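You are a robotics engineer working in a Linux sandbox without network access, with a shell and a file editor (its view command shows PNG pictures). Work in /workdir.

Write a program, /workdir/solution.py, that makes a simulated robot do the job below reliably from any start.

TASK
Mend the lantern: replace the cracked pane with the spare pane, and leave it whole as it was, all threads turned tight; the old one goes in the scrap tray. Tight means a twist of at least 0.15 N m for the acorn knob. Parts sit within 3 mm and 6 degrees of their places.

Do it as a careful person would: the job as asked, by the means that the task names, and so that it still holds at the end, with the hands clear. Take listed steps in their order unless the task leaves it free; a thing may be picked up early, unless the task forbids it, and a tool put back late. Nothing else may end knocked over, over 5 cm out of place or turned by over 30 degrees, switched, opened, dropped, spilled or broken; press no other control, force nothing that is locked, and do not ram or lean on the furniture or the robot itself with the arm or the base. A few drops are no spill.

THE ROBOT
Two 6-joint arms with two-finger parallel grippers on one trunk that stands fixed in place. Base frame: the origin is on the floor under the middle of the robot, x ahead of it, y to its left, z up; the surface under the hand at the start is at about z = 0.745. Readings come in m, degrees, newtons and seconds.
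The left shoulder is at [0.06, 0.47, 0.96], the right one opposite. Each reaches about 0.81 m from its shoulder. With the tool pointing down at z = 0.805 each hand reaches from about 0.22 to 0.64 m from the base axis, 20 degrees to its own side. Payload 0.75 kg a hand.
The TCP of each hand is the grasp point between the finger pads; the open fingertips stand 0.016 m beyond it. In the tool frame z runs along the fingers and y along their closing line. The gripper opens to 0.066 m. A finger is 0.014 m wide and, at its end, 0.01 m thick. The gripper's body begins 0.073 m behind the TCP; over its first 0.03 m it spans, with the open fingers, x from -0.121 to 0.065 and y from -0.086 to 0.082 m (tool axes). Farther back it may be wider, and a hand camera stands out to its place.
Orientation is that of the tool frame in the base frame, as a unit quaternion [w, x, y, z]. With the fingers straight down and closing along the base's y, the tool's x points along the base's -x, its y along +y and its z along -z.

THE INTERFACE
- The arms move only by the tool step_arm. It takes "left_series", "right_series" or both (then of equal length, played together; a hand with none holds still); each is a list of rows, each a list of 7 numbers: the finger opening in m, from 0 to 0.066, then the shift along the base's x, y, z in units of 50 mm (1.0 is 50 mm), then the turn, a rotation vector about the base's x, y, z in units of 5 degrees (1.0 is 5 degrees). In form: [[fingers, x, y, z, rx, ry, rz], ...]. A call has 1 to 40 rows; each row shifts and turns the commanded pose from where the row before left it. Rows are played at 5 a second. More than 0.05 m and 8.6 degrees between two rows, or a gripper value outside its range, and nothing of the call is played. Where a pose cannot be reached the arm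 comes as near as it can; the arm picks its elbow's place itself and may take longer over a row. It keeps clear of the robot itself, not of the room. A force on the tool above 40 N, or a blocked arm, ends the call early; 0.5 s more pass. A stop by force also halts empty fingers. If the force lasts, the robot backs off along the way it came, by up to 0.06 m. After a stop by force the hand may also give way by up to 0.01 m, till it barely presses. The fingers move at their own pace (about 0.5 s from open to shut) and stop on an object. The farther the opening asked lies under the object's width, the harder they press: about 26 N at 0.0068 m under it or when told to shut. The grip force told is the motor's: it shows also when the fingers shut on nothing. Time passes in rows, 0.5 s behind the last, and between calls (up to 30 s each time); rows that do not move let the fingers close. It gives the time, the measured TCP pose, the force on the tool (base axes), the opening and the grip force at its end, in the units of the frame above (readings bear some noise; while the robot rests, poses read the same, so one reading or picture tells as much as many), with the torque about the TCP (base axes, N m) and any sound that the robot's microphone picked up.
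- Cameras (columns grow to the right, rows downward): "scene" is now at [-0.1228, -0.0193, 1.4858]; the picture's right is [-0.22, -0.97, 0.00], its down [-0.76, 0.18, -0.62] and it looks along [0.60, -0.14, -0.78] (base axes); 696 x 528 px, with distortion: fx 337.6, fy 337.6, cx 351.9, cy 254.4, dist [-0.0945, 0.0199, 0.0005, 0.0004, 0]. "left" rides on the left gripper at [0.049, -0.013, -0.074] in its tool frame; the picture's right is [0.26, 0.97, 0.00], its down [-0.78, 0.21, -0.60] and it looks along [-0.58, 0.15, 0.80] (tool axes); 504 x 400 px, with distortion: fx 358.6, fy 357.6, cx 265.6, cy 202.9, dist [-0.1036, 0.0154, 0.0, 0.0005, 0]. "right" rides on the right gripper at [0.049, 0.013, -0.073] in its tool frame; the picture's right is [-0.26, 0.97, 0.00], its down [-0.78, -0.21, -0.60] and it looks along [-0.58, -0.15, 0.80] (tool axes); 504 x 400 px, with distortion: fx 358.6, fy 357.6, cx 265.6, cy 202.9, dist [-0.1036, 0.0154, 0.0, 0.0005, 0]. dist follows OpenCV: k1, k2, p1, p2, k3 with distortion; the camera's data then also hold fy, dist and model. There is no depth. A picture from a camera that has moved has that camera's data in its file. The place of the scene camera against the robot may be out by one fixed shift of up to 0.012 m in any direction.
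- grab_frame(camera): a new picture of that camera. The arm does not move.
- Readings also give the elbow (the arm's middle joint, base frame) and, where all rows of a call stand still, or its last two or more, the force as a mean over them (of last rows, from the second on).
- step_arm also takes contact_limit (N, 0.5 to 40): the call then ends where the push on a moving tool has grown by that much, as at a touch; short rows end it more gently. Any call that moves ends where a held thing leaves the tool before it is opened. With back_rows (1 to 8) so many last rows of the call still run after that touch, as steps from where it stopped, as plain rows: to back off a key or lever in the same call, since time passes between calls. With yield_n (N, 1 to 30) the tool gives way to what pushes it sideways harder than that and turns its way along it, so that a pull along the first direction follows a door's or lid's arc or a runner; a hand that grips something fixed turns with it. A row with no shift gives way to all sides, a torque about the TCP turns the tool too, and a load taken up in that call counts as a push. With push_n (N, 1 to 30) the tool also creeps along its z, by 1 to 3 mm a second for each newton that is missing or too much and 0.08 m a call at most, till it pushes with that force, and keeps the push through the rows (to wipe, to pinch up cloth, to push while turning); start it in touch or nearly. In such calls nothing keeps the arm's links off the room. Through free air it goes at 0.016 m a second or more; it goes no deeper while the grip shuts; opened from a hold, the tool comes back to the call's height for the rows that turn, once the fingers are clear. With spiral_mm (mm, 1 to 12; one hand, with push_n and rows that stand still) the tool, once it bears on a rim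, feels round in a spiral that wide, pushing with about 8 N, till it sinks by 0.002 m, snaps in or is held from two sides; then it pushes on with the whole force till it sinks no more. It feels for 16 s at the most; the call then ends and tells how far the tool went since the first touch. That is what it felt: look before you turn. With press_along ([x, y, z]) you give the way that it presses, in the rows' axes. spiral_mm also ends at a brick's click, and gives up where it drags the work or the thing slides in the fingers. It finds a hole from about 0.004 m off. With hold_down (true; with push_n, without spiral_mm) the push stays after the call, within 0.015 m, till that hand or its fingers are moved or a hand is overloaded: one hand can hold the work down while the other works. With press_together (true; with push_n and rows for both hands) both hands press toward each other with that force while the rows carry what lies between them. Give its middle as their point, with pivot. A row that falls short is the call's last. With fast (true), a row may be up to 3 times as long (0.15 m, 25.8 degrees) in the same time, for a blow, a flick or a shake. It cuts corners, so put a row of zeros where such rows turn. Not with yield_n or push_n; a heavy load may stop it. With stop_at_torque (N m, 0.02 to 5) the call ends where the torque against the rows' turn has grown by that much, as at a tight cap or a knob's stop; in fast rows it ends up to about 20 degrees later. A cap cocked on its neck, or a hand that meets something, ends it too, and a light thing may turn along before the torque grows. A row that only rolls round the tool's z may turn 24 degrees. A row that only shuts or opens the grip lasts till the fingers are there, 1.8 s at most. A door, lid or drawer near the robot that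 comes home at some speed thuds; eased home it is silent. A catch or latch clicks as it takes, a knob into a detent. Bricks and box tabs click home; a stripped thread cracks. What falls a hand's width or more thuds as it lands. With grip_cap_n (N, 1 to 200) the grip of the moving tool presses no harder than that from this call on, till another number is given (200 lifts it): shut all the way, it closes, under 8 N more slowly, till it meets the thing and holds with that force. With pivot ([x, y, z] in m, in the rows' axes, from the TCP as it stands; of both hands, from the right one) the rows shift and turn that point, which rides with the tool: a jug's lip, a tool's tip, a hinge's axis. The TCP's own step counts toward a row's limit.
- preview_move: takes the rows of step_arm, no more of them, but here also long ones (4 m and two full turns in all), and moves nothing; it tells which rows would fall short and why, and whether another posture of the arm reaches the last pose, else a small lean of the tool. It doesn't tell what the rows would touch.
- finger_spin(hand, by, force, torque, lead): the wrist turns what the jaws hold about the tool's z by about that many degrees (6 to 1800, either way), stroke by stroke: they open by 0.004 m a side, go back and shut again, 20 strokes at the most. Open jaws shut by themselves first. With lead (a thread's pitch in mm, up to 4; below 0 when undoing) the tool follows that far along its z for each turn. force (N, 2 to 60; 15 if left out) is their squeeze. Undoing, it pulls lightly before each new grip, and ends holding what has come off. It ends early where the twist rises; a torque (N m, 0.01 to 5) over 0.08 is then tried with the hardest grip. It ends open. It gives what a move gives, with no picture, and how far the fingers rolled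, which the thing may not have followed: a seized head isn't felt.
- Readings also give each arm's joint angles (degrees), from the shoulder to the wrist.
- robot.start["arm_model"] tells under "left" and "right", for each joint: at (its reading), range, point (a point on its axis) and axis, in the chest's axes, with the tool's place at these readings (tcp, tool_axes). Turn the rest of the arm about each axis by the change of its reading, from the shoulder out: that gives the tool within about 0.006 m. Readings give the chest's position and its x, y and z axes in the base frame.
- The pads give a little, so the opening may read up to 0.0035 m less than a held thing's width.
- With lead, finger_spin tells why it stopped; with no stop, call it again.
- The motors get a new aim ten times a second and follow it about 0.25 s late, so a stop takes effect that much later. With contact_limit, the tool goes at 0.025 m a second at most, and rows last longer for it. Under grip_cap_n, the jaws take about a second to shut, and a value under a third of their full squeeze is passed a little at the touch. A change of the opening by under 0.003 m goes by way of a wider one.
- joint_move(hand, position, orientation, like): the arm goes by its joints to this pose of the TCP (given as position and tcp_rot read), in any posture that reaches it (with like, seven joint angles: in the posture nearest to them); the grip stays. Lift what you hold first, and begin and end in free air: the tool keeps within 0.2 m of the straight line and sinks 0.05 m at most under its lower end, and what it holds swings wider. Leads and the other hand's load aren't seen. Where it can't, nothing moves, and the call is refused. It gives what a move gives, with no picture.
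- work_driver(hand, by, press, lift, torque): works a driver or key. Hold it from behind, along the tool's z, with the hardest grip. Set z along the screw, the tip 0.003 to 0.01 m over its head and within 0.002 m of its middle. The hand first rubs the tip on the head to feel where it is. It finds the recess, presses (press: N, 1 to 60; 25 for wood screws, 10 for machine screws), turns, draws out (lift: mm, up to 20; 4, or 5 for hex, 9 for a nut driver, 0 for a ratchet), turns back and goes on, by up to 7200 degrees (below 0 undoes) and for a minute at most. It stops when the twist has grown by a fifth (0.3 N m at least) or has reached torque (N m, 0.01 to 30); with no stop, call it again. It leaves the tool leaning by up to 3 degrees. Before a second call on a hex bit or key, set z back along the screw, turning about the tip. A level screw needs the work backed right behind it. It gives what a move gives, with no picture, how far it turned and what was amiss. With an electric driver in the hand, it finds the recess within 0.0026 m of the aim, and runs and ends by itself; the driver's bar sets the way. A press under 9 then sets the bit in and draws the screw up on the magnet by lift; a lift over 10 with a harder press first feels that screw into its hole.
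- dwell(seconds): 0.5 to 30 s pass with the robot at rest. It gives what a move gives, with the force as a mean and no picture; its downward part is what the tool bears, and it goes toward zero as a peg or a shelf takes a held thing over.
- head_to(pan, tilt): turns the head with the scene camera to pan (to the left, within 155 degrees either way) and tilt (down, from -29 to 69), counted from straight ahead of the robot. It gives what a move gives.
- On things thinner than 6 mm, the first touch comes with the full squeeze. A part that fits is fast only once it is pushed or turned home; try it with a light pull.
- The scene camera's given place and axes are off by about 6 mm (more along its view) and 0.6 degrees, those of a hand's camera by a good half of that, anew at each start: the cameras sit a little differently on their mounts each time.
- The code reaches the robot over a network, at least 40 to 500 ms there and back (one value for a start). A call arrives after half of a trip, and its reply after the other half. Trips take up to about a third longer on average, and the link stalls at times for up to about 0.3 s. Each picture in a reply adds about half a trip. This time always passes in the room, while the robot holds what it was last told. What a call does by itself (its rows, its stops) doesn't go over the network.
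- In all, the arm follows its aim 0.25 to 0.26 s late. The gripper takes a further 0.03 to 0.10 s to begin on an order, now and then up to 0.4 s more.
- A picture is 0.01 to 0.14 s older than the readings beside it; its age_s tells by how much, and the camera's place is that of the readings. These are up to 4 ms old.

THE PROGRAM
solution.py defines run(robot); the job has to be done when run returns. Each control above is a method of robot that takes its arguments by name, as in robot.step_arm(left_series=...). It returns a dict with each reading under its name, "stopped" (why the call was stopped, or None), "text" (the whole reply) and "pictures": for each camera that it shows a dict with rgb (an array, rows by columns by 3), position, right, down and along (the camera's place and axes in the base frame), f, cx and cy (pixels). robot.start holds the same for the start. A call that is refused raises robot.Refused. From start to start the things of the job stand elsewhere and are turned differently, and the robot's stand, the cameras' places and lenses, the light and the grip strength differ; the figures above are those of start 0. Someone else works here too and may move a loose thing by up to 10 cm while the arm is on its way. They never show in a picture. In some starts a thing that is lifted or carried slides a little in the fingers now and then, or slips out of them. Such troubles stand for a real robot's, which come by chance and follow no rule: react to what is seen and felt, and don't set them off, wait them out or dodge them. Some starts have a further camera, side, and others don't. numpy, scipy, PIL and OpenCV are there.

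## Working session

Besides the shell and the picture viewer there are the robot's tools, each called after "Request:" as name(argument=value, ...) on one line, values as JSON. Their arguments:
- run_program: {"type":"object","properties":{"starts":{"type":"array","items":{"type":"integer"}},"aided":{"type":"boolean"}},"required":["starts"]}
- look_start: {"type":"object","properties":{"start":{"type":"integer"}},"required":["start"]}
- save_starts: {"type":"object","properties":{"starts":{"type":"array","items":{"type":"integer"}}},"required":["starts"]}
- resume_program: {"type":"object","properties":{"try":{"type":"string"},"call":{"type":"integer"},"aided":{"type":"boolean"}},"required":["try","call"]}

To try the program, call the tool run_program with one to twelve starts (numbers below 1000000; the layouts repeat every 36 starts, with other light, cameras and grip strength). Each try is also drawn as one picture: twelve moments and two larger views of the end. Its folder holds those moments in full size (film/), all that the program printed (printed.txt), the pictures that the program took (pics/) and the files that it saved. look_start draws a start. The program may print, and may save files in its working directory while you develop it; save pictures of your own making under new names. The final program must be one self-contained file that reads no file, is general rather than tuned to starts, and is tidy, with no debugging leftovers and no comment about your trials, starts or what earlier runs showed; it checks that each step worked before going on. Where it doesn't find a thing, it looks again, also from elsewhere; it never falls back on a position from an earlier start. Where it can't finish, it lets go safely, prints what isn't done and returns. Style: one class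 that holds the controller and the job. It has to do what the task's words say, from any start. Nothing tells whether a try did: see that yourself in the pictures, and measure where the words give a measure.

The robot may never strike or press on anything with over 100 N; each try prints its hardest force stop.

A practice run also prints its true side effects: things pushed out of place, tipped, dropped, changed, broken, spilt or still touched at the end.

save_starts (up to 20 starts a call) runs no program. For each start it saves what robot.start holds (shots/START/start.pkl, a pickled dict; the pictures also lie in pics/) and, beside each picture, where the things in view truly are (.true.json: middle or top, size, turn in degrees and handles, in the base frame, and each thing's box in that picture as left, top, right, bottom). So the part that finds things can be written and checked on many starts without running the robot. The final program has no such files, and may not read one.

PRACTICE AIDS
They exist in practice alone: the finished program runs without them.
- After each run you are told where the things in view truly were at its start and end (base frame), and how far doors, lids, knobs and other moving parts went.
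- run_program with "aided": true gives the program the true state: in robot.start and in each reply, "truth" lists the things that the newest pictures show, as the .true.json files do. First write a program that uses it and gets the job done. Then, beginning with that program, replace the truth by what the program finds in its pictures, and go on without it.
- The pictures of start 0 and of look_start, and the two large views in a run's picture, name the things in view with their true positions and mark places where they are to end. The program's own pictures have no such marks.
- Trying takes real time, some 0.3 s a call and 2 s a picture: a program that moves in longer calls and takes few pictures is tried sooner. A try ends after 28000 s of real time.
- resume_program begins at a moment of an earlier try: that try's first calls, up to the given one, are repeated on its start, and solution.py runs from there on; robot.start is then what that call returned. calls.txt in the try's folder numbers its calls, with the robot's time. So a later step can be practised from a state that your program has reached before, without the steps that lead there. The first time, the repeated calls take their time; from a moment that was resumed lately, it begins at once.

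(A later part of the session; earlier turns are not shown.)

```bash
cd /workdir; sed -n 420,966p dev/sol.py
```

```text
    points, tangents = [], []
    for a, b, first, last, count in FINGER_EDGES:
        a, b = np.array(a) / 1000, np.array(b) / 1000
        points += [(a + t * (b - a) + [0, width / 2, 0]) * [1, side, 1] for t in np.linspace(first, last, count)]
        tangents += [unit(b - a) * [1, side, 1] * -side] * count
    return np.array(points), np.array(tangents)


def fit_mount(view, hand, width):
    bright = view.rgb.max(2).astype(np.float32)
    soft = np.log(cv2.GaussianBlur(bright, (0, 0), 0.6) + 25)
    mount = nominal_mount(hand)
    shifts = np.stack(np.meshgrid(np.arange(-44, 45), np.arange(-44, 45)), -1).reshape(-1, 1, 2)
    tips = np.array([[0.003, -width / 2, 0.01], [0.003, width / 2, 0.01]])
    wanted = project(view, apply(inv(mount), tips))
    for i, side in enumerate((-1, 1)):
        pixels, normals = outline(view, inv(mount), *finger_outline(width, side))
        outer, inner = (sample(soft, pixels + sign * 2.5 * normals + shifts) for sign in (1, -1))
        wanted[i] += shifts[(np.clip(outer - inner, -0.2, 0.5) - 0.2 * inner).mean(1).argmax(), 0]
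    step = np.r_[least_squares(lambda p: (project(view, apply(inv(shift(*p) @ mount), tips)) - wanted).ravel(), np.zeros(3), x_scale=1e-3).x, 0, 0, 0]
    points, tangents = (np.vstack(part) for part in zip(finger_outline(width, -1), finger_outline(width, 1)))
    for reach in (5, 3, 2):
        pixels, normals = outline(view, inv(nudge(mount, step)), points, tangents)
        edges, strength = find_edges(bright, pixels, normals, reach)

        def misfit(step):
            distance = ((project(view, apply(inv(nudge(mount, step)), points)) - edges) * normals).sum(1)
            return np.r_[distance[strength > 15], step[3:] * 60]

        fit = least_squares(misfit, step, loss="cauchy", f_scale=0.4, x_scale=1e-3)
        step = fit.x
    return nudge(mount, step), (abs(fit.fun[:-3]) < 0.6).sum() / len(points)


def upright(T, pivot, z=BOARD_Z):
    return pose((*apply(T, pivot)[:2], z)) @ turn(z=heading(T[:, 0]))


def apart(a, b):
    return np.linalg.norm(a[..., :2, 3] - b[..., :2, 3], axis=-1)


def tilt(T):
    return np.degrees(np.arccos(min(T[2, 2], 1)))


def map_board(views, lantern, tray):
    cells = grid(np.arange(0.15, 0.75, 0.005), np.arange(-0.45, 0.45, 0.005), BOARD_Z, [0])
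    points, shape = cells[:, :3, 3], (len(np.unique(cells[:, 0, 3])), -1)
    wood = 0
    for view in views:
        local = apply(inv(view.pose), points)
        pixels = np.where(local[:, 2:] > 0.5 * np.linalg.norm(local, axis=1, keepdims=True), project(view, local), -9)
        wood = wood + (sample(np.pad(board_likeness(view.rgb), 1), pixels.reshape(*shape, 2) + 1) > 0.5)
    wood = cv2.morphologyEx((wood >= 2).astype(np.uint8), cv2.MORPH_OPEN, np.ones((3, 3)))
    _, labels, stats, _ = cv2.connectedComponentsWithStats(wood, connectivity=4)
    largest = (labels == 1 + stats[1:, cv2.CC_STAT_AREA].argmax()).astype(np.uint8)
    board = cv2.fillConvexPoly(np.zeros_like(wood), cv2.convexHull(cv2.findNonZero(largest)), 1)
    free = (board.ravel() > 0) & ((wood.ravel() > 0) | (apart(cells, lantern) < 0.13)) & (abs(apply(inv(tray), points)[:, :2]) > [0.075, 0.0625]).any(1)
    free = cv2.morphologyEx(free.reshape(shape).astype(np.uint8), cv2.MORPH_CLOSE, np.ones((3, 3)))
    return cells, 0.005 * cv2.distanceTransform(free, cv2.DIST_L2, 5).ravel(), points[cv2.dilate(board, np.ones((13, 13))).ravel() == 0, :2][::7]


def hand_gap(a, b):
    between = np.linalg.norm(apply(a, HAND_BALLS[:, :3])[:, None] - apply(b, HAND_BALLS[:, :3]), axis=2)
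    return (between - HAND_BALLS[:, 3] - HAND_BALLS[:, 3:]).min()


class Setback(Exception):
    """A step did not work; it is worth a new look and another try."""


class LanternMender:
    def __init__(self, robot):
        self.robot = robot
        self.arms = {}
        chest = pose(robot.start["chest position"], square(np.transpose(robot.start["chest axes"])))
        for hand in HANDS:
            model = robot.start["arm_model"][hand]
            self.arms[hand] = SimpleNamespace(
                at=np.radians(model["at"])[JOINTS], limits=np.radians(model["range"])[JOINTS],
                points=apply(chest, np.array(model["point"])[JOINTS]), axes=unit(np.array(model["axis"])[JOINTS]) @ chest[:3, :3].T,
                tool=chest @ pose(model["tcp"], square(np.transpose(model["tool_axes"]))),
                offsets=np.zeros(6), base=np.zeros(3), mount=nominal_mount(hand), mount_quality=0.0, slack=np.zeros(6), opening=OPEN)
        self.read(robot.start)
        for arm in self.arms.values():
            arm.aim = arm.q
        self.sightings, self.placings = [], []
        self.lantern = self.home = self.tray = self.spare = self.knob = self.roof = None

    def read(self, reply):
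        for hand, arm in self.arms.items():
            w, x, y, z = reply[hand + "_tcp_rot"]
            told = pose(reply[hand + "_position"], Rotation.from_quat([x, y, z, w]).as_matrix())
            arm.q = inverse(arm, told, np.radians(reply[hand + "_joint angles"])[JOINTS])
            arm.width = reply[hand + "_grip_width"]
            arm.force = np.array(reply[hand + "_ft_force"])
            arm.twist = np.array(reply[hand + "_ft_torque"]) @ told[:3, 2]
        return reply

    def where(self, hand, q=None):
        arm = self.arms[hand]
        return shift(*arm.base) @ forward(arm, (arm.q if q is None else q) + arm.offsets)[0]

    def to_wrist(self, hand, T):
        arm = self.arms[hand]
        return T[:3, 3] - WRIST * T[:3, 2] - arm.base - arm.points[1]

    def stretch(self, hand, T):
        return np.linalg.norm(self.to_wrist(hand, T))

    def joints_for(self, hand, target, seed):
        arm = self.arms[hand]
        excess = max(self.stretch(hand, target) - FULL_STRETCH, 0) * unit(self.to_wrist(hand, target))
        return inverse(arm, shift(*(-arm.base - excess)) @ target, seed + arm.offsets) - arm.offsets

    def sag(self, hand, q):
        return SAG * forward(self.arms[hand], q)[1][2]

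    def bear(self, hand, force, rest=2):
        arm = self.arms[hand]
        arm.slack = np.zeros(6)
        aim = arm.q + self.sag(hand, arm.q) - force * forward(arm, arm.q)[1][2] / STIFFNESS
        return self.play(hand, np.linspace(arm.aim, aim, 3)[1:], rest=rest)

    def play(self, hand, aims, rest=1, most=8.5, **options):
        arm = self.arms[hand]
        poses = [forward(arm, q)[0] for q in (arm.aim, *aims)]
        rows = []
        for before, after in zip(poses, poses[1:]):
            step = gap(after, before) / np.r_[[0.05] * 3, [np.radians(5)] * 3]
            parts = int(np.ceil(max(np.linalg.norm(step[:3]) / 0.98, np.linalg.norm(step[3:]) * 5 / most, 1e-3)))
            rows += [[float(arm.opening), *map(float, step / parts)]] * parts
        rows += [[float(arm.opening), 0, 0, 0, 0, 0, 0]] * rest
        for first in range(0, len(rows), 40):
            reply = self.read(self.robot.step_arm(**{hand + "_series": rows[first:first + 40]}, **options))
            if reply["stopped"]:
                arm.aim, arm.slack = arm.q, np.zeros(6)
                if "stop_at_torque" not in options:
                    raise Setback(reply["stopped"])
                return reply["stopped"]
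        arm.aim = aims[-1] if len(aims) else arm.aim
        return None

    def move(self, hand, *targets, speed=0.025, spin=7.0, opening=None, **options):
        arm = self.arms[hand]
        if opening is not None:
            arm.opening = opening
        here, q, slack, aims = self.where(hand), arm.q, arm.slack, []
        bias = arm.aim - q - slack - self.sag(hand, q)
        for target in targets:
            step = gap(target, here)
            count = int(np.ceil(max(np.linalg.norm(step[:3]) / speed, np.degrees(np.linalg.norm(step[3:])) / spin, 1e-3)))
            for i in range(1, count + 1):
                ahead = self.joints_for(hand, nudge(here, step * i / count), q)
                slack = np.clip(slack + ahead - q, -SLACK, SLACK)
                q = ahead
                aims.append(q + slack + self.sag(hand, q) + bias)
            here = target
        self.play(hand, aims, **options)
        arm.slack = np.clip(q + slack - arm.q, -SLACK, SLACK)

    def travel(self, hand, target, height=CLEAR_Z, **options):
        here = self.where(hand)
        stations = [shift(z=max(height - T[2, 3], 0)) @ T for T in (here, target)]
        self.move(hand, *stations, target, **options)

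    def park(self, hand):
        point = (0.3, 0.33 if hand == "left" else -0.33, 1.04)
        self.travel(hand, tool_pose(point, self.facing(hand, point)), opening=OPEN)

    def spin(self, hand, angle, speed=16.0, **options):
        arm = self.arms[hand]
        end = np.r_[arm.aim[:5], np.radians(angle)]
        count = int(np.ceil(np.degrees(abs(end[5] - arm.aim[5])) / speed + 1e-6))
        return self.play(hand, np.linspace(arm.aim, end, count + 1)[1:], most=23, **options)

    def sync(self, hand):
        arm = self.arms[hand]
        T = shift(z=0.02) @ forward(arm, arm.q)[0]
        q = inverse(arm, T, arm.q)
        x, y, z, w = Rotation.from_matrix(T[:3, :3]).as_quat()
        self.read(self.robot.joint_move(hand=hand, position=T[:3, 3].tolist(), orientation=[w, x, y, z], like=np.degrees(np.insert(q, 2, 0)).tolist()))
        arm.aim, arm.slack = q, np.zeros(6)

    def edge(self, hand, error):
        arm = self.arms[hand]
        weights = 1 / np.r_[0.0005, 0.0005, 0.001, 0.01, 0.01, 0.01]
        effort = np.diag(1 / np.radians([3, 0.25, 3, 3, 3, 3]))
        step = np.linalg.lstsq(np.r_[forward(arm, arm.q + arm.offsets)[1] * weights[:, None], effort], np.r_[error * weights, np.zeros(6)], rcond=None)[0]
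        slack, wanted = np.clip(arm.slack + 0.5 * step, -SLACK, SLACK), arm.q + step
        self.play(hand, [arm.aim + step + slack - arm.slack])
        arm.slack = np.clip(wanted + slack - arm.q, -SLACK, SLACK)

    def settle(self, hand, target, across=0.0008, height=0.0015, angle=1.0, tries=12):
        for _ in range(tries):
            error = gap(target, self.where(hand))
            off = np.linalg.norm(error[:2]) / across, abs(error[2]) / height, np.degrees(np.linalg.norm(error[3:])) / angle
            if max(off) < 1:
                return True
            if np.linalg.norm(error[:3]) > 0.012 or np.linalg.norm(error[3:]) > 0.05:
                self.move(hand, target)
            else:
                self.edge(hand, error)
            if abs(self.arms[hand].force[2]) > 18:
                self.bear(hand, 0)
                raise Setback("the hand meets something on its way")
        return False

    def grip(self, hand, opening, rest=2, **options):
        self.arms[hand].opening = opening
        self.play(hand, [], rest=rest, **options)
        return self.arms[hand].width

    def look(self, camera):
        picture = self.robot.grab_frame(camera=camera)["pictures"][camera]
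        view = SimpleNamespace(rgb=np.asarray(picture["rgb"]), focal=np.array([picture["f"], picture.get("fy", picture["f"])]),
                               centre=np.array([picture["cx"], picture["cy"]]), dist=np.array(picture.get("dist", np.zeros(5)), float))
        if camera in HANDS:
            arm = self.arms[camera]
            if arm.mount_quality < 0.9 and arm.width > 0.06:
                mount, quality = fit_mount(view, camera, arm.width)
                if quality > max(arm.mount_quality, 0.6):
                    arm.mount, arm.mount_quality = mount, quality
            view.hand, view.q = camera, arm.q
            view.pose = self.where(camera) @ arm.mount
        else:
            view.pose = pose(picture["position"], square(np.transpose([picture[key] for key in ("right", "down", "along")])))
        return view

    def facing(self, hand, point):
        return heading(self.arms[hand].points[1][:2] - np.asarray(point)[:2])

    def viewpoint(self, hand, point, distance, swing=0.0, lean=0.0, floor=CLEAR_Z):
        for lean in np.arange(lean, 61, 3):
            T = tool_pose((0, 0, 0), self.facing(hand, point) + swing, lean)
            T[:3, 3] = point - apply(T @ self.arms[hand].mount, distance * unit([0, -0.15, 1]))
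            T[:3, 3] += max(floor - T[2, 3], 0) / (T @ self.arms[hand].mount)[2, 2] * (T @ self.arms[hand].mount)[:3, 2]
            if self.stretch(hand, T) < EASY_STRETCH:
                break
        return T

    def touch_down(self, hand, force=5.0):
        for _ in range(6):
            before = self.where(hand)[2, 3]
            self.bear(hand, force)
            if before - self.where(hand)[2, 3] < 0.0005:
                if self.arms[hand].force[2] > 2.5:
                    break
                force += 2
        self.bear(hand, 0)

    def reach(self, hand, places):
        return np.linalg.norm(places[..., :2, 3] - self.arms[hand].points[1][:2], axis=-1)

    def look_at(self, hand, point, distance, swing=0.0, lean=0.0, floor=CLEAR_Z):
        self.travel(hand, self.viewpoint(hand, np.asarray(point), distance, swing, lean, floor))
        return self.look(hand)

    def watch_point(self, hand, point, swing, lean, others):
        for distance in np.arange(0.19, 0.45, 0.01):
            T = self.viewpoint(hand, point, distance, swing, lean, 0.9)
            if min(hand_gap(T, other) for other in others) > 0.03:
                break
        return T

    def clearance(self, tool):
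        x, y = self.lantern[:2, 3]
        columns = [[x, y, 0.077, BOARD_Z + 0.135], [x, y, 0.035, BOARD_Z + 0.17]]
        if self.spare is not None:
            columns += [[*apply(self.spare, (along, 0, 0))[:2], 0.012, BOARD_Z + 0.092] for along in (-0.025, 0, 0.025)]
        columns = np.vstack([columns, np.c_[self.beyond, np.tile([0, 0.81], (len(self.beyond), 1))]])
        balls = apply(tool, HAND_BALLS[:, :3])[:, None]
        aside, above = np.linalg.norm(balls[..., :2] - columns[:, :2], axis=2) - columns[:, 2], balls[..., 2] - columns[:, 3]
        return (np.hypot(aside.clip(0), above.clip(0)) - HAND_BALLS[:, 3:]).min()

    def handiest(self, hand, tools):
        def cost(tool):
            q = self.joints_for(hand, tool, self.arms[hand].q)
            cramped = max(0.025 - self.clearance(tool), 0) + max(self.stretch(hand, tool) - 0.575, 0)
            return 30 * cramped + 0.1 * abs(q[5]) + 0.1 * abs(q[3]) + 5 * max(0.5 - q[4], 0) + 5 * max(abs(q[5]) - 2.7, 0)

        return min(tools, key=cost)

    def calibrate(self):
        middle = shift(*ROOF_MIDDLE)

        def placed(x):
            return [shift(*step[:2]) @ T @ turn(z=step[2]) for T, step in zip(self.placings, x[18:].reshape(-1, 3))]

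        def misfit(x):
            errors, places, faults = [], placed(x), dict(zip(HANDS, x[:18].reshape(2, 9)))
            for view, roof, placing in self.sightings:
                arm, fault = self.arms[view.hand], faults[view.hand]
                seen = shift(*fault[6:]) @ forward(arm, view.q + fault[:6])[0] @ arm.mount @ roof
                errors.append(gap(seen @ middle, places[placing] @ middle) / np.r_[[0.0005] * 3, [0.003] * 3])
            return np.r_[np.ravel(errors), 0.7 * x[:18] / spread, x[18:] / np.tile([1, 1, 100], len(places))]

        spread = np.tile(np.r_[np.radians([1, 0.7, 0.7, 2.5, 2.5, 2.5]), [0.003] * 3], 2)
        first = np.concatenate([np.r_[arm.offsets, arm.base] for arm in self.arms.values()] + [np.zeros(3 * len(self.placings))])
        fit = least_squares(misfit, first, x_scale=[1e-3] * 18 + [1e-3, 1e-3, 0.1] * len(self.placings), loss="soft_l1", f_scale=2, max_nfev=25)
        for arm, fault in zip(self.arms.values(), fit.x[:18].reshape(2, 9)):
            arm.offsets, arm.base = fault[:6], fault[6:]
        self.placings = placed(fit.x)
        for view, _, _ in self.sightings:
            view.pose = self.where(view.hand, view.q) @ self.arms[view.hand].mount
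        return abs(fit.fun[:6 * len(self.sightings)]).reshape(-1, 6).max(1)

    def spot_roof(self, view, z=BOARD_Z):
        return find_roof(view, lambda T: tilt(T) < 15 and abs(T[2, 3] - z) < 0.04)

    def look_around(self, hands=HANDS):
        for camera in ("scene", "side"):
            if camera in self.robot.start["pictures"]:
                yield self.look(camera)
        for hand in hands:
            side = 1 if hand == "left" else -1
            for x, y in ((0.43, 0.0), (0.43, 0.18 * side), (0.45, -0.12 * side)):
                yield self.look_at(hand, (x, y, 0.8), 0.4, lean=5)
            self.park(hand)

    def find_lantern(self):
        for view in self.look_around():
            roof = self.spot_roof(view)
            if roof is not None:
                self.lantern = upright(view.pose @ roof, ROOF_MIDDLE)
                return
        raise Setback("the lantern was not found")

    def study_lantern(self, viewpoints):
        earlier = len(self.sightings)
        self.placings.append(self.lantern)
        for hand in HANDS:
            for distance, swing, lean in viewpoints:
                view = self.look_at(hand, apply(self.lantern, ROOF_MIDDLE), distance, swing, lean)
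                roof = self.spot_roof(view)
                if roof is not None:
                    self.sightings.append((view, roof, len(self.placings) - 1))
                    self.lantern = upright(view.pose @ roof, ROOF_MIDDLE)
            self.park(hand)
        hands = [view.hand for view, _, _ in self.sightings[earlier:]]
        if min(map(hands.count, HANDS)) < len(viewpoints) - 2 or self.calibrate()[earlier:].max() > 6:
            del self.sightings[earlier:], self.placings[-1]
            raise Setback("the views of the lantern do not agree")
        self.lantern = self.placings[-1]

    def find_tray(self, views):
        places = grid(np.arange(0.24, 0.62, 0.012), np.arange(-0.42, 0.12, 0.012), BOARD_Z, range(0, 180, 15))
        guess, score = search_solid(views, TRAY[0], places[apart(places, self.lantern) > 0.11], tray_likeness)
        tray, quality = max((fit_solids(views, TRAY, guess @ turn(z=yaw), [8, 8, 1, 0.3, 0.3, 6]) for yaw in (0, 90)), key=lambda fit: fit[1])
        return tray if score > 0.3 and quality > 0.45 else None

    def survey(self):
        for hand in HANDS:
            self.park(hand)
        self.find_lantern()
        self.study_lantern([(0.3, 0, 15), (0.24, 40, 10), (0.22, 0, 0), (0.24, -40, 10), (0.2, 0, 35), (0.17, 0, 15)])
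        views = [view for view, _, _ in self.sightings]
        for hand, y in (("left", 0.18), ("right", -0.16)):
            views += [self.look_at(hand, (x, y, BOARD_Z), 0.45, swing) for x, swing in ((0.47, 0), (0.42, 30 * np.sign(y)))]
            self.park(hand)
        self.tray = self.find_tray(views[-2:])
        if self.tray is None:
            raise Setback("the scrap tray was not found")
        self.cells, self.room, self.beyond = map_board(views, self.lantern, self.tray)

    def work_place(self):
        strain = np.maximum(self.reach("left", self.cells) - 0.545, self.reach("right", self.cells) - 0.635)
        squeeze = self.cells[:, 1, 3] + 0.21 - self.cells[self.room > 0.01, 1, 3].max()
        distance = apart(self.cells, self.lantern)
        cost = strain.clip(-0.015) + 5 * (strain - 0.012).clip(0) + 5 * (0.085 - self.room).clip(0) + 2 * squeeze.clip(0) + 0.05 * distance
        askew = wrap(self.facing("right", self.lantern[:3, 3]) + 3 - heading(self.lantern[:, 0]))
        if cost[distance.argmin()] < cost.min() + 0.025 and abs(askew) < 10:
            return self.lantern
        place = self.cells[cost.argmin()]
        return place @ turn(z=self.facing("right", place[:3, 3]) + 3)

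    def parking_spots(self):
        margin = np.minimum(0.55 - self.reach("left", self.cells), apart(self.cells, self.lantern) - 0.165)
        usable = np.nonzero((margin > -0.02) & (self.room > 0.02))[0][::3]
        cells, margin, room = self.cells[usable], margin[usable], self.room[usable]
        knob, roof = np.minimum(margin, room - 0.035), np.minimum(margin + 0.005, room - 0.055)
        both = np.minimum(np.minimum.outer(knob, roof), apart(cells[:, None], cells) - 0.115)
        i, j = np.unravel_index((both + 0.1 * np.add.outer(knob, roof)).argmax(), both.shape)
        return cells[i], cells[j]

    def see_roof(self, hand, guess):
        view = self.look(hand)
        roof = track_roof(view, guess)
        if roof is None:
            roof = self.spot_roof(view, guess[2, 3])
            return None if roof is None else view.pose @ roof
        return roof

    def approach_roof(self, hand, roof, hold):
        self.travel(hand, shift(z=0.05) @ roof @ hold, roof[2, 3] + CLEAR_Z - BOARD_Z, opening=0.05)
        for rise in (0.05, 0.05, 0.05, 0.0):
            seen = self.see_roof(hand, roof)
            if seen is None:
                raise Setback("the roof is not where it was")
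            moved, roof = apart(seen @ shift(*ROOF_MIDDLE), roof), upright(seen, ROOF_MIDDLE, seen[2, 3])
            if moved < 0.006:
                self.settle(hand, roof @ hold, across=0.001)
                return roof
            self.move(hand, shift(z=0.05) @ roof @ hold)
        raise Setback("the roof does not keep its place")

    def take(self, hand, width, force=200):
        if abs(self.grip(hand, 0.0, grip_cap_n=force) - width) > 0.0035:
            raise Setback("the fingers did not close on the part")

    def set_down(self, hand, target, opening):
        self.settle(hand, shift(z=0.004) @ target, across=0.002, height=0.002, angle=1.5)
        self.touch_down(hand)
        self.grip(hand, opening, rest=3)

    def carry_lantern(self, place):
        if apart(self.lantern, place) < 0.01 and abs(wrap(heading(place[:, 0]) - heading(self.lantern[:, 0]))) < 5:
            return
        waist, lift = (0, 0, KNOB_SEAT + KNOB_WAIST), shift(z=0.03)

        def awkwardness(choice):
            hand, hold = choice
            tools = [lift @ T @ hold for T in (self.lantern, place)]
            swing = max(abs(wrap(heading(T[:, 0]) - self.facing(hand, T[:3, 3]))) for T in tools)
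            return tilt(hold @ turn(x=180)) + 0.05 * swing + 2000 * max(*(self.stretch(hand, T) - 0.58 for T in tools), 0) + 3 * (hand == "right")

        hand, hold = min(((hand, tool_pose(waist, azimuth, lean)) for hand in HANDS for azimuth in range(0, 360, 10) for lean in range(0, 36, 5)), key=awkwardness)
        self.lantern = self.approach_roof(hand, self.lantern, hold)
        self.take(hand, 0.024)
        hold = inv(self.lantern) @ self.where(hand)
        self.settle(hand, lift @ self.lantern @ hold, across=0.004, height=0.005, angle=2, tries=3)
        self.move(hand, lift @ place @ hold, speed=0.012, spin=4)
        seen = self.see_roof(hand, self.where(hand) @ inv(hold))
        if seen is not None:
            hold = inv(seen) @ self.where(hand)
        self.set_down(hand, place @ hold, 0.05)
        self.move(hand, shift(z=0.05) @ self.where(hand))
        seen = self.see_roof(hand, place)
        self.park(hand)
        if seen is None or tilt(seen) > 5:
            raise Setback("the lantern does not stand where it was put")
        self.lantern = upright(seen, ROOF_MIDDLE)

    def knob_pose(self, rise):
        return tool_pose(apply(self.lantern, (0, 0, KNOB_SEAT + KNOB_WAIST + rise)), heading(self.where("left")[:, 0]))

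    def follow_lantern(self):
        seen = track_roof(self.look("left"), self.lantern)
        if seen is None:
            raise Setback("the lantern is not under the hand")
        self.lantern = upright(seen, (0, 0, KNOB_SEAT))
        return seen[2, 3] - BOARD_Z

    def remove_knob(self):
        hand = "left"
        hold = inv(self.lantern) @ tool_pose(apply(self.lantern, (0, 0, KNOB_SEAT + KNOB_WAIST)), self.facing(hand, self.lantern[:3, 3]))
        self.lantern = self.approach_roof(hand, self.lantern, hold)
        for stroke in range(16):
            self.spin(hand, -160)
            self.settle(hand, self.knob_pose(min(0.0008 * stroke, 0.006)), across=0.0012, height=0.002, angle=1.5)
            self.take(hand, 0.024, force=20)
            self.bear(hand, 10)
            self.spin(hand, 160)
            self.bear(hand, 0)
            self.follow_lantern()
            if stroke >= 7:
                grasp = self.where(hand)
                self.settle(hand, shift(z=0.012) @ grasp, across=0.002, height=0.003, angle=2)
                if self.follow_lantern() < 0.004:
                    break
                self.settle(hand, grasp, across=0.002, height=0.001, angle=2, tries=4)
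            self.grip(hand, 0.045)
        else:
            raise Setback("the knob does not come off")
        self.move(hand, shift(z=0.03) @ self.where(hand))
        self.spin(hand, 0)
        self.knob, self.roof_spot = self.parking_spots()
        target = self.knob_grasp()
        self.travel(hand, shift(z=0.025) @ target)
        self.set_down(hand, target, 0.05)
        self.move(hand, shift(z=0.04) @ target)
        self.knob = self.see_knob()

    def knob_grasp(self):
        waist = apply(self.knob, (0, 0, KNOB_WAIST))
        return self.handiest("left", [tool_pose(waist, self.facing("left", waist) + swing) for swing in range(-135, 136, 15)])

    def see_knob(self):
        view = self.look("left")
        x, y = self.knob[:2, 3]
        guess, score = search_solid([view], KNOB[0], grid(x + np.arange(-0.12, 0.12, 0.004), y + np.arange(-0.12, 0.12, 0.004), BOARD_Z, [heading(view.pose[:, 2])]))
        knob, quality = fit_solids([view], KNOB, guess, [3, 3, 1, 1, 1, 0.1])
        if score < 0.25 or quality < 0.25:
            raise Setback("the knob is not where it was put")
        return pose(knob[:3, 3])

    def roof_hold(self):
        return inv(self.lantern) @ tool_pose(apply(self.lantern, (0, 0, 0.151)), self.facing("left", self.lantern[:3, 3]), 12) @ shift(z=-0.0095)

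    def remove_roof(self):
        hand, hold = "left", self.roof_hold()
        self.lantern = self.approach_roof(hand, self.lantern, hold)
        grasp = self.lantern @ hold
        self.travel("right", self.watch_point("right", apply(self.lantern, (0, 0, 0.1)), 0, 30, [grasp, shift(z=0.075) @ grasp]))
        self.take(hand, 0.0305)
        self.bear(hand, 0)
        for rise in (0.01, 0.035):
            self.settle(hand, shift(z=rise) @ grasp, across=0.0015, height=0.003, angle=1.5, tries=4)
        _, quality = fit_solids([self.look("right")], FRAME, self.lantern, [3, 3, 1, 0.5, 0.5, 3], [(ROOF, self.where(hand) @ inv(hold))])
        if quality < 0.4:
            self.set_down(hand, grasp, 0.05)
            raise Setback("the frame rises with the roof")
        self.settle(hand, shift(z=0.075) @ grasp, across=0.002, height=0.003, angle=1.5, tries=3)
        self.roof = shift(z=-ROOF_RIM) @ pose(self.roof_spot[:3, 3], self.lantern[:3, :3])
        self.travel(hand, shift(z=0.025) @ self.roof @ hold, grasp[2, 3] + 0.078)
        self.set_down(hand, self.roof @ hold, 0.05)
        self.move(hand, shift(z=0.05) @ self.roof @ hold)
        seen = self.see_roof(hand, self.roof)
        if seen is None:
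            raise Setback("the roof is not where it was put")
        self.roof = seen
        self.park(hand)

    def see_frame(self, views, with_pane=False):
        solids = FRAME + [block((-35, 35), (-40.4, -37.4), (14, 106), PURPLE, 0.2)] * with_pane
        frame, quality = fit_solids(views, solids, self.lantern, [3, 3, 1, 0.5, 0.5, 3])
        if quality < 0.5:
            raise Setback("the frame is not where it was")
        return frame

    def pull_pane(self):
        hand = "right"
        for distance, lean in ((0.22, 10), (0.17, 20)):
            self.lantern = self.see_frame([self.look_at(hand, apply(self.lantern, (0, 0, 0.1)), distance, 0, lean)], True)
        grasp = self.lantern @ SLOT @ PANE_HOLD
        self.travel(hand, shift(z=0.03) @ grasp, 0.96, opening=0.016)
        self.settle(hand, shift(z=0.025) @ grasp, across=0.002, height=0.003)
        self.look(hand)
        self.settle(hand, grasp)
        self.look(hand)
        self.take(hand, 0.002)
        self.look(hand)
        self.bear(hand, 0)
        for rise in (0.01, 0.025, 0.045, 0.07, 0.09, 0.11):
            self.settle(hand, shift(z=rise) @ grasp, across=0.0015, height=0.004, tries=3)
            self.look(hand)
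```

```bash
cd /workdir; cat dev/proxy.py; cat dev/tr; cat dev/tt; cat dev/load.py; cat dev/t16.py; cat dev/sheet.py dev/crop.py; ls runs | tail -8; ls runs/024_start25 | head -30
```

```text
import pickle,sys,cv2,numpy as np,os
np.set_printoptions(precision=4,suppress=True,linewidth=200)
class Proxy:
    def __init__(s,robot,n=0):
        s.robot=robot; s.start=robot.start; s.Refused=robot.Refused; s.n=n; s.truth=robot.start.get('truth'); s.job=None
        s.f=open('trace.txt','w',buffering=1); s.calls=open('calls.pkl','wb')
        sys.stdout=s.f
    def __getattr__(s,name):
        def call(**k):
            r=getattr(s.robot,name)(**k); s.n+=1; s.t=r.get('t',0)
            if r.get('truth'): s.truth=r['truth']
            pickle.dump((s.n,name,k,{a:b for a,b in r.items() if a!='pictures'}),s.calls); s.calls.flush()
            if name=='grab_frame':
                c=k['camera'];P=dict(r['pictures'][c]);P['truth']=r.get('truth');P['cam']=c
                if s.job is not None: P['arms']=pickle.loads(pickle.dumps(s.job.arms))
                pickle.dump(P,open(f'c{s.n:03d}_{c}.pkl','wb')); cv2.imwrite(f'c{s.n:03d}_{c}.png',np.ascontiguousarray(P['rgb'][...,::-1]))
                print(f'#{s.n} pic {c}')
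            elif 'left_position' in r:
                hs=[h for h in('left','right') if h+'_series' in k or k.get('hand')==h] or ['left']
                ex=[l[:170] for l in r['text'].split('\n') if not l.startswith(('left_','right_','chest','t:','head','truth','stops so far')) and 'joints allow' not in l and l]
                opt=' '.join(str(len(b)) if a.endswith('series') else f'{a}={b}' for a,b in k.items() if a not in('position','orientation','like'))
                mm=lambda p:' '.join(f'{x*1e3:.1f}' for x in p)
                for h in hs:
                    print(f"#{s.n} {r['t']} {h[0].upper()} {name if name!='step_arm' else ''}{opt} p={mm(r[h+'_position'])} F={' '.join(f'{x:.0f}' for x in r[h+'_ft_force'])} Tz={r[h+'_ft_torque'][2]} w={r[h+'_grip_width']*1e3:.1f} gf={r[h+'_grip_force']:.0f} {' | '.join(ex)}")
            return r
        return call
    def tell(s,*names):
        print('   TRUE',' | '.join(f"{t['name']} {[round(c*1e3) for c in t['centre']]} y{t.get('yaw')} t{t.get('tilt')}" for t in s.truth or [] if 'centre' in t and any(n in t['name'] for n in names)))
def save(job,name):
    d={k:v for k,v in job.__dict__.items() if k!='robot'}; pickle.dump((job.robot.n,d),open(f'state_{name}.pkl','wb')); print('STATE',name,job.robot.n)
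def restore(cls,robot,path):
    n,d=pickle.load(open(path,'rb')); job=cls.__new__(cls); job.__dict__.update(d); job.robot=Proxy(robot,n); job.robot.job=job; return job
def brief(x):
    import sol
    if isinstance(x,np.ndarray) and x.shape==(4,4): return f"[{x[0,3]*1e3:.1f} {x[1,3]*1e3:.1f} {x[2,3]*1e3:.1f} y{sol.heading(x[:,0]):.1f} t{min(sol.tilt(x),180-sol.tilt(x)):.1f}]"
    if isinstance(x,np.ndarray): return str(x.round(1 if abs(x).max()>1 else 4)) if x.size<40 else f'arr{x.shape}'
    if isinstance(x,(tuple,list)): return '('+' '.join(brief(y) for y in x[:6])+')'
    if isinstance(x,(float,np.floating)): return f'{x:.4g}'
    if isinstance(x,(str,int,bool,type(None),np.bool_)): return str(x)
    return '.'
def watch(owner,names,after=None):
    for n in names.split():
        def wrap(f,n=n):
            def g(*a,**k):
                try: r=f(*a,**k)
                except Exception as e: print(f'  ! {n}: {e!r}'[:300]); raise
                print(f'  > {n} = {brief(r)}')
                if after: after(n,*a)
                return r
            return g
        setattr(owner,n,wrap(getattr(owner,n)))
#!/bin/bash
# usage: tr [run] : trace without single-step lines
d=${1:-$(ls -d /workdir/runs/*/ | tail -1)}
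grep -v '^#[0-9]* pic\|^#[0-9]* [0-9.]* [LR] [0-9]* p=.*gf=[0-9]* $' $d/trace.txt | cut -c1-${2:-190}
#!/usr/bin/env python3
# usage: tt run first last names... : true poses per picture call
import sys,pickle,glob
d=glob.glob(f'/workdir/runs/{sys.argv[1]}*')[0]; a,b=int(sys.argv[2]),int(sys.argv[3]); f=open(d+'/calls.pkl','rb'); last=None
while True:
    try: n,name,k,r=pickle.load(f)
    except EOFError: break
    if a<=n<=b and r.get('truth'):
        s=' | '.join(f"{t['name'].split()[-1]} {[round(c*1e3) for c in t['centre']]} y{t.get('yaw')} t{t.get('tilt')}" for t in r['truth'] if 'centre' in t and any(x in t['name'] for x in sys.argv[4:]))
        if s!=last: print(n,name[:4],s)
        last=s
import pickle,glob,numpy as np
from types import SimpleNamespace
import sol
np.set_printoptions(precision=4,suppress=True,linewidth=200)
def load(f):
    P=pickle.load(open(f,'rb')); c=P['cam']
    v=SimpleNamespace(rgb=np.asarray(P['rgb']),focal=np.array([P['f'],P.get('fy',P['f'])]),centre=np.array([P['cx'],P['cy']]),dist=np.array(P.get('dist',np.zeros(5)),float),truth=P['truth'],cam=c,arms=P.get('arms'))
    if c in sol.HANDS:
        a=P['arms'][c]; v.tool=sol.shift(*a.base)@sol.forward(a,a.q+a.offsets)[0]; v.pose=v.tool@a.mount; v.q=a.q; v.width=a.width
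    else: v.pose=sol.pose(P['position'],sol.square(np.transpose([P[k] for k in('right','down','along')])))
    return v
def shot(s,c):
    import json,os
    st=pickle.load(open(f'/workdir/shots/{s}/start.pkl','rb'))
    if c not in st['pictures']: return None
    P=st['pictures'][c]
    return SimpleNamespace(rgb=np.asarray(P['rgb']),focal=np.array([P['f'],P.get('fy',P['f'])]),centre=np.array([P['cx'],P['cy']]),dist=np.array(P.get('dist',np.zeros(5)),float),pose=sol.pose(P['position'],sol.square(np.transpose([P[k] for k in('right','down','along')]))),cam=c)
import cv2
def ortho(v,T,x0,x1,y0,y1,s,gamma=0.6,grid=5):
    X,Y=np.meshgrid(np.arange(x0,x1,1/s),np.arange(y1,y0,-1/s)); P=np.c_[X.ravel(),Y.ravel(),0*X.ravel()]/1000
    px=sol.project(v,sol.apply(sol.inv(v.pose)@T,P)).reshape(*X.shape,2).astype(np.float32)
    im=cv2.remap(np.ascontiguousarray(v.rgb[...,::-1]),px,None,cv2.INTER_CUBIC); im=(255*(im/255.)**gamma).astype(np.uint8)
    if grid:
        for x in np.arange(np.ceil(x0/grid)*grid,x1,grid):
            for y in np.arange(np.ceil(y0/grid)*grid,y1,grid): cv2.circle(im,(int(round((x-x0)*s)),int(round((y1-y)*s))),1,(0,255,255),-1)
    return im
def draw(v,items,s=2,crop=True,gamma=0.7):
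    im=cv2.resize((255*(v.rgb[...,::-1]/255.)**gamma).astype(np.uint8),None,fx=s,fy=s,interpolation=cv2.INTER_CUBIC); allp=[]
    for k,(solids,T) in enumerate(items):
        f=sol.silhouette(v,solids,T,items[:k]+items[k+1:])
        if not len(f): continue
        px=(sol.project(v,sol.apply(sol.inv(v.pose)@T,f[:,:3]))+0.5)*s-0.5; allp.append(px)
        for p in px: cv2.circle(im,tuple(np.rint(p*8).astype(int)),6,[(0,255,255),(255,255,0),(0,0,255)][k%3],-1,cv2.LINE_AA,3)
    if crop and allp:
        p=np.vstack(allp); c=(p.min(0)+p.max(0))/2; h=max(p.max(0)-p.min(0))/2+15
        im=cv2.getRectSubPix(im,(int(2*h),int(2*h)),tuple(map(float,c)))
    return im
def show(e): return np.r_[e[:3]*1e3,np.degrees(e[3:])].round(2)
from sol import *; from load import *; from sheet import sheet; import glob
d='/workdir/runs/024_start25/'
n,S=pickle.load(open(d+'state_watched.pkl','rb')); j=LanternMender.__new__(LanternMender); j.__dict__.update(S)
V=[load(f) for f in sorted(glob.glob(d+'c*left.pkl'))[-7:]]; L=j.lantern; P0=j.where('right')@inv(PANE_HOLD); ims=[]
print('guess',show(gap(inv(L@SLOT)@P0,np.eye(4))))
for v in V:
    F,q=fit_solids([v],FRAME,L,[3,3,2,1,1,2],[(PANE,P0)]); v.pose=L@inv(F)@v.pose
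    P,q2=fit_solids([v],PANE,P0,[2,2,2,1,2,1.5],[(FRAME,L)])
    print(show(gap(inv(L)@F,np.eye(4))),round(q,2),show(gap(inv(L@SLOT)@P@shift(z=-0.046),shift(z=0.048))),round(q2,2)); ims.append(draw(v,[(FRAME,L),(PANE,P)],3))
for pair in((0,2),(0,3),(1,3),(6,4),(6,3),(0,1,2,3)):
    P,q2=fit_solids([V[i] for i in pair],PANE,P0,[2,2,2,1,2,1.5],[(FRAME,L)]); print(pair,show(gap(inv(L@SLOT)@P@shift(z=-0.046),shift(z=0.048))),round(q2,2))
sheet([ims[i] for i in(0,2,3)],'a.png',3,660)
import sys,cv2,numpy as np
def sheet(files,out,cols=4,w=500,labels=None):
    ims=[]
    for i,f in enumerate(files):
        im=cv2.imread(f) if isinstance(f,str) else f
        if im is None: continue
        im=cv2.resize(im,(w,int(im.shape[0]*w/im.shape[1])),interpolation=cv2.INTER_AREA if im.shape[1]>w else cv2.INTER_CUBIC)
        if labels: cv2.putText(im,str(labels[i]),(4,16),0,0.55,(0,255,255),2)
        ims.append(im)
    h=max(i.shape[0] for i in ims)
    ims=[np.pad(i,((0,h-i.shape[0]),(0,0),(0,0))) for i in ims]
    while len(ims)%cols: ims.append(np.zeros_like(ims[0]))
    cv2.imwrite(out,np.vstack([np.hstack(ims[i:i+cols]) for i in range(0,len(ims),cols)]))
if __name__=='__main__':
    import os
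    fs=sys.argv[4:]
    sheet(fs,sys.argv[1],int(sys.argv[2]),int(sys.argv[3]),['/'.join(f.split('/')[-3::2])[-30:] for f in fs])
import sys,cv2
f,out=sys.argv[1:3]; x0,y0,x1,y1,s=map(int,sys.argv[3:8])
im=cv2.imread(f)[y0:y1,x0:x1]
cv2.imwrite(out,cv2.resize(im,None,fx=s,fy=s,interpolation=cv2.INTER_CUBIC))
017_start1
018_start1
019_start1
020_start0
021_start0
022_start0
023_start25
024_start25
aims.pkl
c005_scene.pkl
c005_scene.png
c007_left.pkl
c007_left.png
c009_left.pkl
c009_left.png
c011_left.pkl
c011_left.png
c013_left.pkl
c013_left.png
c015_left.pkl
c015_left.png
c017_left.pkl
c017_left.png
c020_right.pkl
c020_right.png
c022_right.pkl
c022_right.png
c024_right.pkl
c024_right.png
c026_right.pkl
c026_right.png
c028_right.pkl
c028_right.png
c030_right.pkl
c030_right.png
c033_left.pkl
c033_left.png
c035_left.pkl
```

```bash
cd /workdir; ls runs/024_start25 | grep -v '^c[0-9]'; ls runs/024_start25/film; dev/tr | tail -60; ls runs/*.png 2>/dev/null | tail -3; cat shots/25/pics/*scene.true.json 2>/dev/null | head -150 | tr -d '\n ' | cut -c1-3000
```

```text
aims.pkl
calls.pkl
calls.txt
film
film.png
pics
printed.txt
solution.py
state_carried.pkl
state_knob.pkl
state_pulled.pkl
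state_roof.pkl
state_studied.pkl
state_survey.pkl
state_watched.pkl
trace.txt
00_0s.png
01_24s.png
02_42s.png
03_71s.png
04_97s.png
05_117s.png
06_154s.png
07_182s.png
08_231s.png
09_295s.png
10_347s.png
11_423s.png
#1 1.1 L joint_movehand=left p=287.9 -13.8 1021.6 F=-4 10 -4 Tz=0.01 w=65.9 gf=0 
#2 2.1 R joint_movehand=right p=354.1 -412.7 1130.1 F=-4 -0 -4 Tz=-0.01 w=66.0 gf=0 
  > calibrate = [1.2 1.3 0.4 2.5 0.7 0.6 0.9 2.  1.  2.4 2.3 0.5]
  > search_solid = ([324.0 -288.0 754.0 y0.0 t0.0] 0.5516)
  > fit_solids = ([305.4 -294.2 752.8 y-1.8 t0.1] 0.5877)
  > fit_solids = ([319.5 -284.3 749.4 y88.0 t0.2] 0.917)
  > find_tray = [319.5 -284.3 749.4 y88.0 t0.2]
   TRUE lantern frame [358, -122, 838] y-94.0 t0 | spare pane [448, -224, 800] y-92.0 t2 | toadstool roof [358, -122, 887] y-94.0 t0 | acorn knob [358, -122, 928] y-94.0 t0 | cracked pane [3
  L [352.9 -119.3 754.0 y-93.9 t0.0]
STATE survey 41
  > work_place = [335.0 -15.0 754.0 y-118.2 t0.0]
  > see_roof = [353.1 -118.4 753.6 y-93.8 t0.1]
#45 88.5 R 2 grip_cap_n=200 p=357.8 -116.6 930.4 F=-2 -3 4 Tz=-0.01 w=23.2 gf=33 
  > see_roof = [335.2 -12.1 789.5 y-117.9 t1.2]
  > see_roof = [333.0 -15.4 752.9 y-118.0 t0.1]
   TRUE lantern frame [339, -18, 838] y-118.0 t0 | spare pane [448, -224, 800] y-92.0 t2 | toadstool roof [339, -18, 887] y-118.0 t0 | acorn knob [339, -18, 928] y-118.0 t0 | cracked pane [3
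  L [333.0 -15.1 754.0 y-118.0 t0.0]
STATE carried 58
  > calibrate = [1.2 1.1 0.5 2.3 0.8 0.7 1.1 2.3 1.2 2.1 2.1 0.6 0.6 1.5 0.5 1.3 1.7 1. ]
   TRUE lantern frame [339, -18, 838] y-118.0 t0 | spare pane [448, -224, 800] y-92.0 t2 | toadstool roof [339, -18, 887] y-118.0 t0 | acorn knob [339, -18, 928] y-118.0 t0 | cracked pane [3
  L [333.0 -15.5 754.0 y-118.2 t0.0]
STATE studied 72
  > see_roof = [333.4 -15.9 753.9 y-118.2 t0.1]
#82 156.9 L 2 grip_cap_n=20 p=335.5 -23.7 935.5 F=3 -5 1 Tz=-0.02 w=24.3 gf=19 
#90 175.3 L 2 grip_cap_n=20 p=333.5 -21.9 937.1 F=2 -5 1 Tz=0.03 w=23.3 gf=18 
#97 192.3 L 2 grip_cap_n=20 p=332.8 -21.0 936.1 F=2 -3 -1 Tz=0.0 w=23.6 gf=18 
#105 210.9 L 2 grip_cap_n=20 p=333.7 -20.5 936.9 F=-3 3 0 Tz=0.08 w=23.2 gf=19 
#113 229.0 L 2 grip_cap_n=20 p=334.5 -20.9 938.3 F=0 0 0 Tz=-0.01 w=23.5 gf=19 
#120 246.3 L 2 grip_cap_n=20 p=333.2 -19.7 938.4 F=-0 1 -1 Tz=-0.03 w=23.5 gf=18 
#131 267.7 L 2 grip_cap_n=20 p=332.3 -19.0 938.1 F=-3 4 0 Tz=-0.02 w=23.5 gf=18 
#141 288.4 L 2 grip_cap_n=20 p=333.3 -18.9 940.7 F=4 -8 3 Tz=0.02 w=23.3 gf=19 
  > parking_spots = ([290.0 150.0 754.0 y0.0 t0.0] [460.0 110.0 754.0 y0.0 t0.0])
  > handiest = [290.0 150.0 773.0 y155.7 t0.0]
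  > search_solid = ([290.0 158.0 754.0 y-8.5 t0.0] 0.5019)
  > fit_solids = ([286.2 158.0 753.0 y-8.5 t0.5] 0.5143)
   TRUE lantern frame [338, -14, 838] y-117.0 t0 | spare pane [448, -224, 800] y-92.0 t3 | toadstool roof [338, -13, 887] y-117.0 t0 | acorn knob [294, 155, 770] y134.0 t0
  L [332.1 -10.4 754.0 y-117.3 t0.0]
STATE knob 160
  > see_roof = [332.9 -11.7 755.2 y-117.2 t0.1]
#165 333.3 L 2 grip_cap_n=200 p=332.6 -16.1 919.5 F=-1 2 3 Tz=-0.02 w=29.8 gf=33 
  > fit_solids = ([331.3 -14.5 753.8 y-117.4 t0.2] 0.7117)
  > see_roof = [456.3 111.6 644.9 y-127.9 t0.2]
   TRUE lantern frame [338, -14, 838] y-117.0 t0 | spare pane [448, -224, 800] y-92.0 t3 | toadstool roof [464, 109, 779] y-128.0 t0 | acorn knob [294, 155, 770] y134.0 t0 | cracked pane [30
  L [333.1 -11.4 755.2 y-117.2 t0.0]
STATE roof 183
  > fit_solids = ([331.1 -13.7 753.7 y-117.3 t0.4] 0.8026)
  > fit_solids = ([331.3 -14.3 753.1 y-117.2 t0.4] 0.8344)
#197 380.1 R 2 grip_cap_n=200 p=299.6 9.0 859.1 F=-2 -5 -0 Tz=0.04 w=1.9 gf=33 
   TRUE lantern frame [337, -13, 838] y-118.0 t0 | spare pane [448, -224, 800] y-92.0 t3 | toadstool roof [464, 109, 779] y-128.0 t0 | acorn knob [294, 155, 770] y134.0 t0 | cracked pane [30
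  L [331.3 -14.3 753.1 y-117.2 t0.4]
STATE pulled 217
   TRUE lantern frame [337, -13, 838] y-118.0 t0 | spare pane [448, -224, 800] y-92.0 t3 | toadstool roof [464, 109, 779] y-128.0 t0 | acorn knob [294, 155, 770] y134.0 t0 | cracked pane [30
  L [331.3 -14.3 753.1 y-117.2 t0.4]
STATE watched 239
{"time_s":0.0,"things":[{"name":"lanternframe","centre":[0.358,-0.122,0.838],"size":[0.14,0.14,0.169],"yaw":-94.0,"tilt":0,"foot_top_z":[0.754,0.923],"box":[362,370,463,432]},{"name":"sparepane","centre":[0.448,-0.224,0.8],"size":[0.07,0.003,0.092],"yaw":-92.0,"tilt":2,"foot_top_z":[0.754,0.846],"box":[306,305,334,376]},{"name":"greenpane","centre":[0.397,-0.124,0.814],"size":[0.07,0.003,0.092],"yaw":86.0,"tilt":0,"foot_top_z":[0.768,0.86],"box":[387,392,396,407]},{"name":"bluepane","centre":[0.361,-0.083,0.814],"size":[0.07,0.003,0.092],"yaw":176.0,"tilt":0,"foot_top_z":[0.768,0.86],"box":[409,397,443,413]},{"name":"toadstoolroof","centre":[0.358,-0.122,0.887],"size":[0.15,0.146,0.05],"yaw":-94.0,"tilt":0,"foot_top_z":[0.862,0.912],"box":[359,295,477,402]},{"name":"acornknob","centre":[0.358,-0.122,0.928],"size":[0.026,0.026,0.033],"yaw":-94.0,"tilt":0,"foot_top_z":[0.912,0.945],"box":[410,309,432,336]},{"name":"crackedpane","centre":[0.319,-0.119,0.814],"size":[0.07,0.003,0.092],"yaw":-94.0,"tilt":0,"foot_top_z":[0.768,0.86]},{"name":"scraptray","top":[0.324,-0.285,0.758],"size":[0.14,0.116],"yaw":-92.0},{"name":"lanternprojectboard","centre":[0.415,-0.108,0.756],"size":[0.58,0.32,0.023],"yaw":-92.0,"tilt":0,"foot_top_z":[0.745,0.768],"box":[201,227,604,535]},{"name":"scraptray","centre":[0.324,-0.285,0.763],"size":[0.15,0.125,0.018],"yaw":-92.0,"tilt":0,"foot_top_z":[0.754,0.772],"box":[318,238,428,340]},{"name":"purplet-shirt","centre":[0.431,-0.588,0.783],"corners":[[0.324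,-0.57,0.753],[0.393,-0.677,0.752],[0.532,-0.591,0.789],[0.393,-0.484,0.753]],"top_z":0.855,"box":[171,136,294,224]},{"name":"laundrytray","centre":[0.427,-0.58,0.772],"size":[0.23,0.3,0.055],"yaw":-90.0,"tilt":0,"foot_top_z":[0.745,0.8],"box":[131,111,340,274]},{"name":"foldedgreent-shirt","centre":[0.407,0.355,0.776],"size":[0.189,0.229,0.021],"yaw":-89.0,"tilt":0,"foot_top_z":[0.766,0.787]}]}
```

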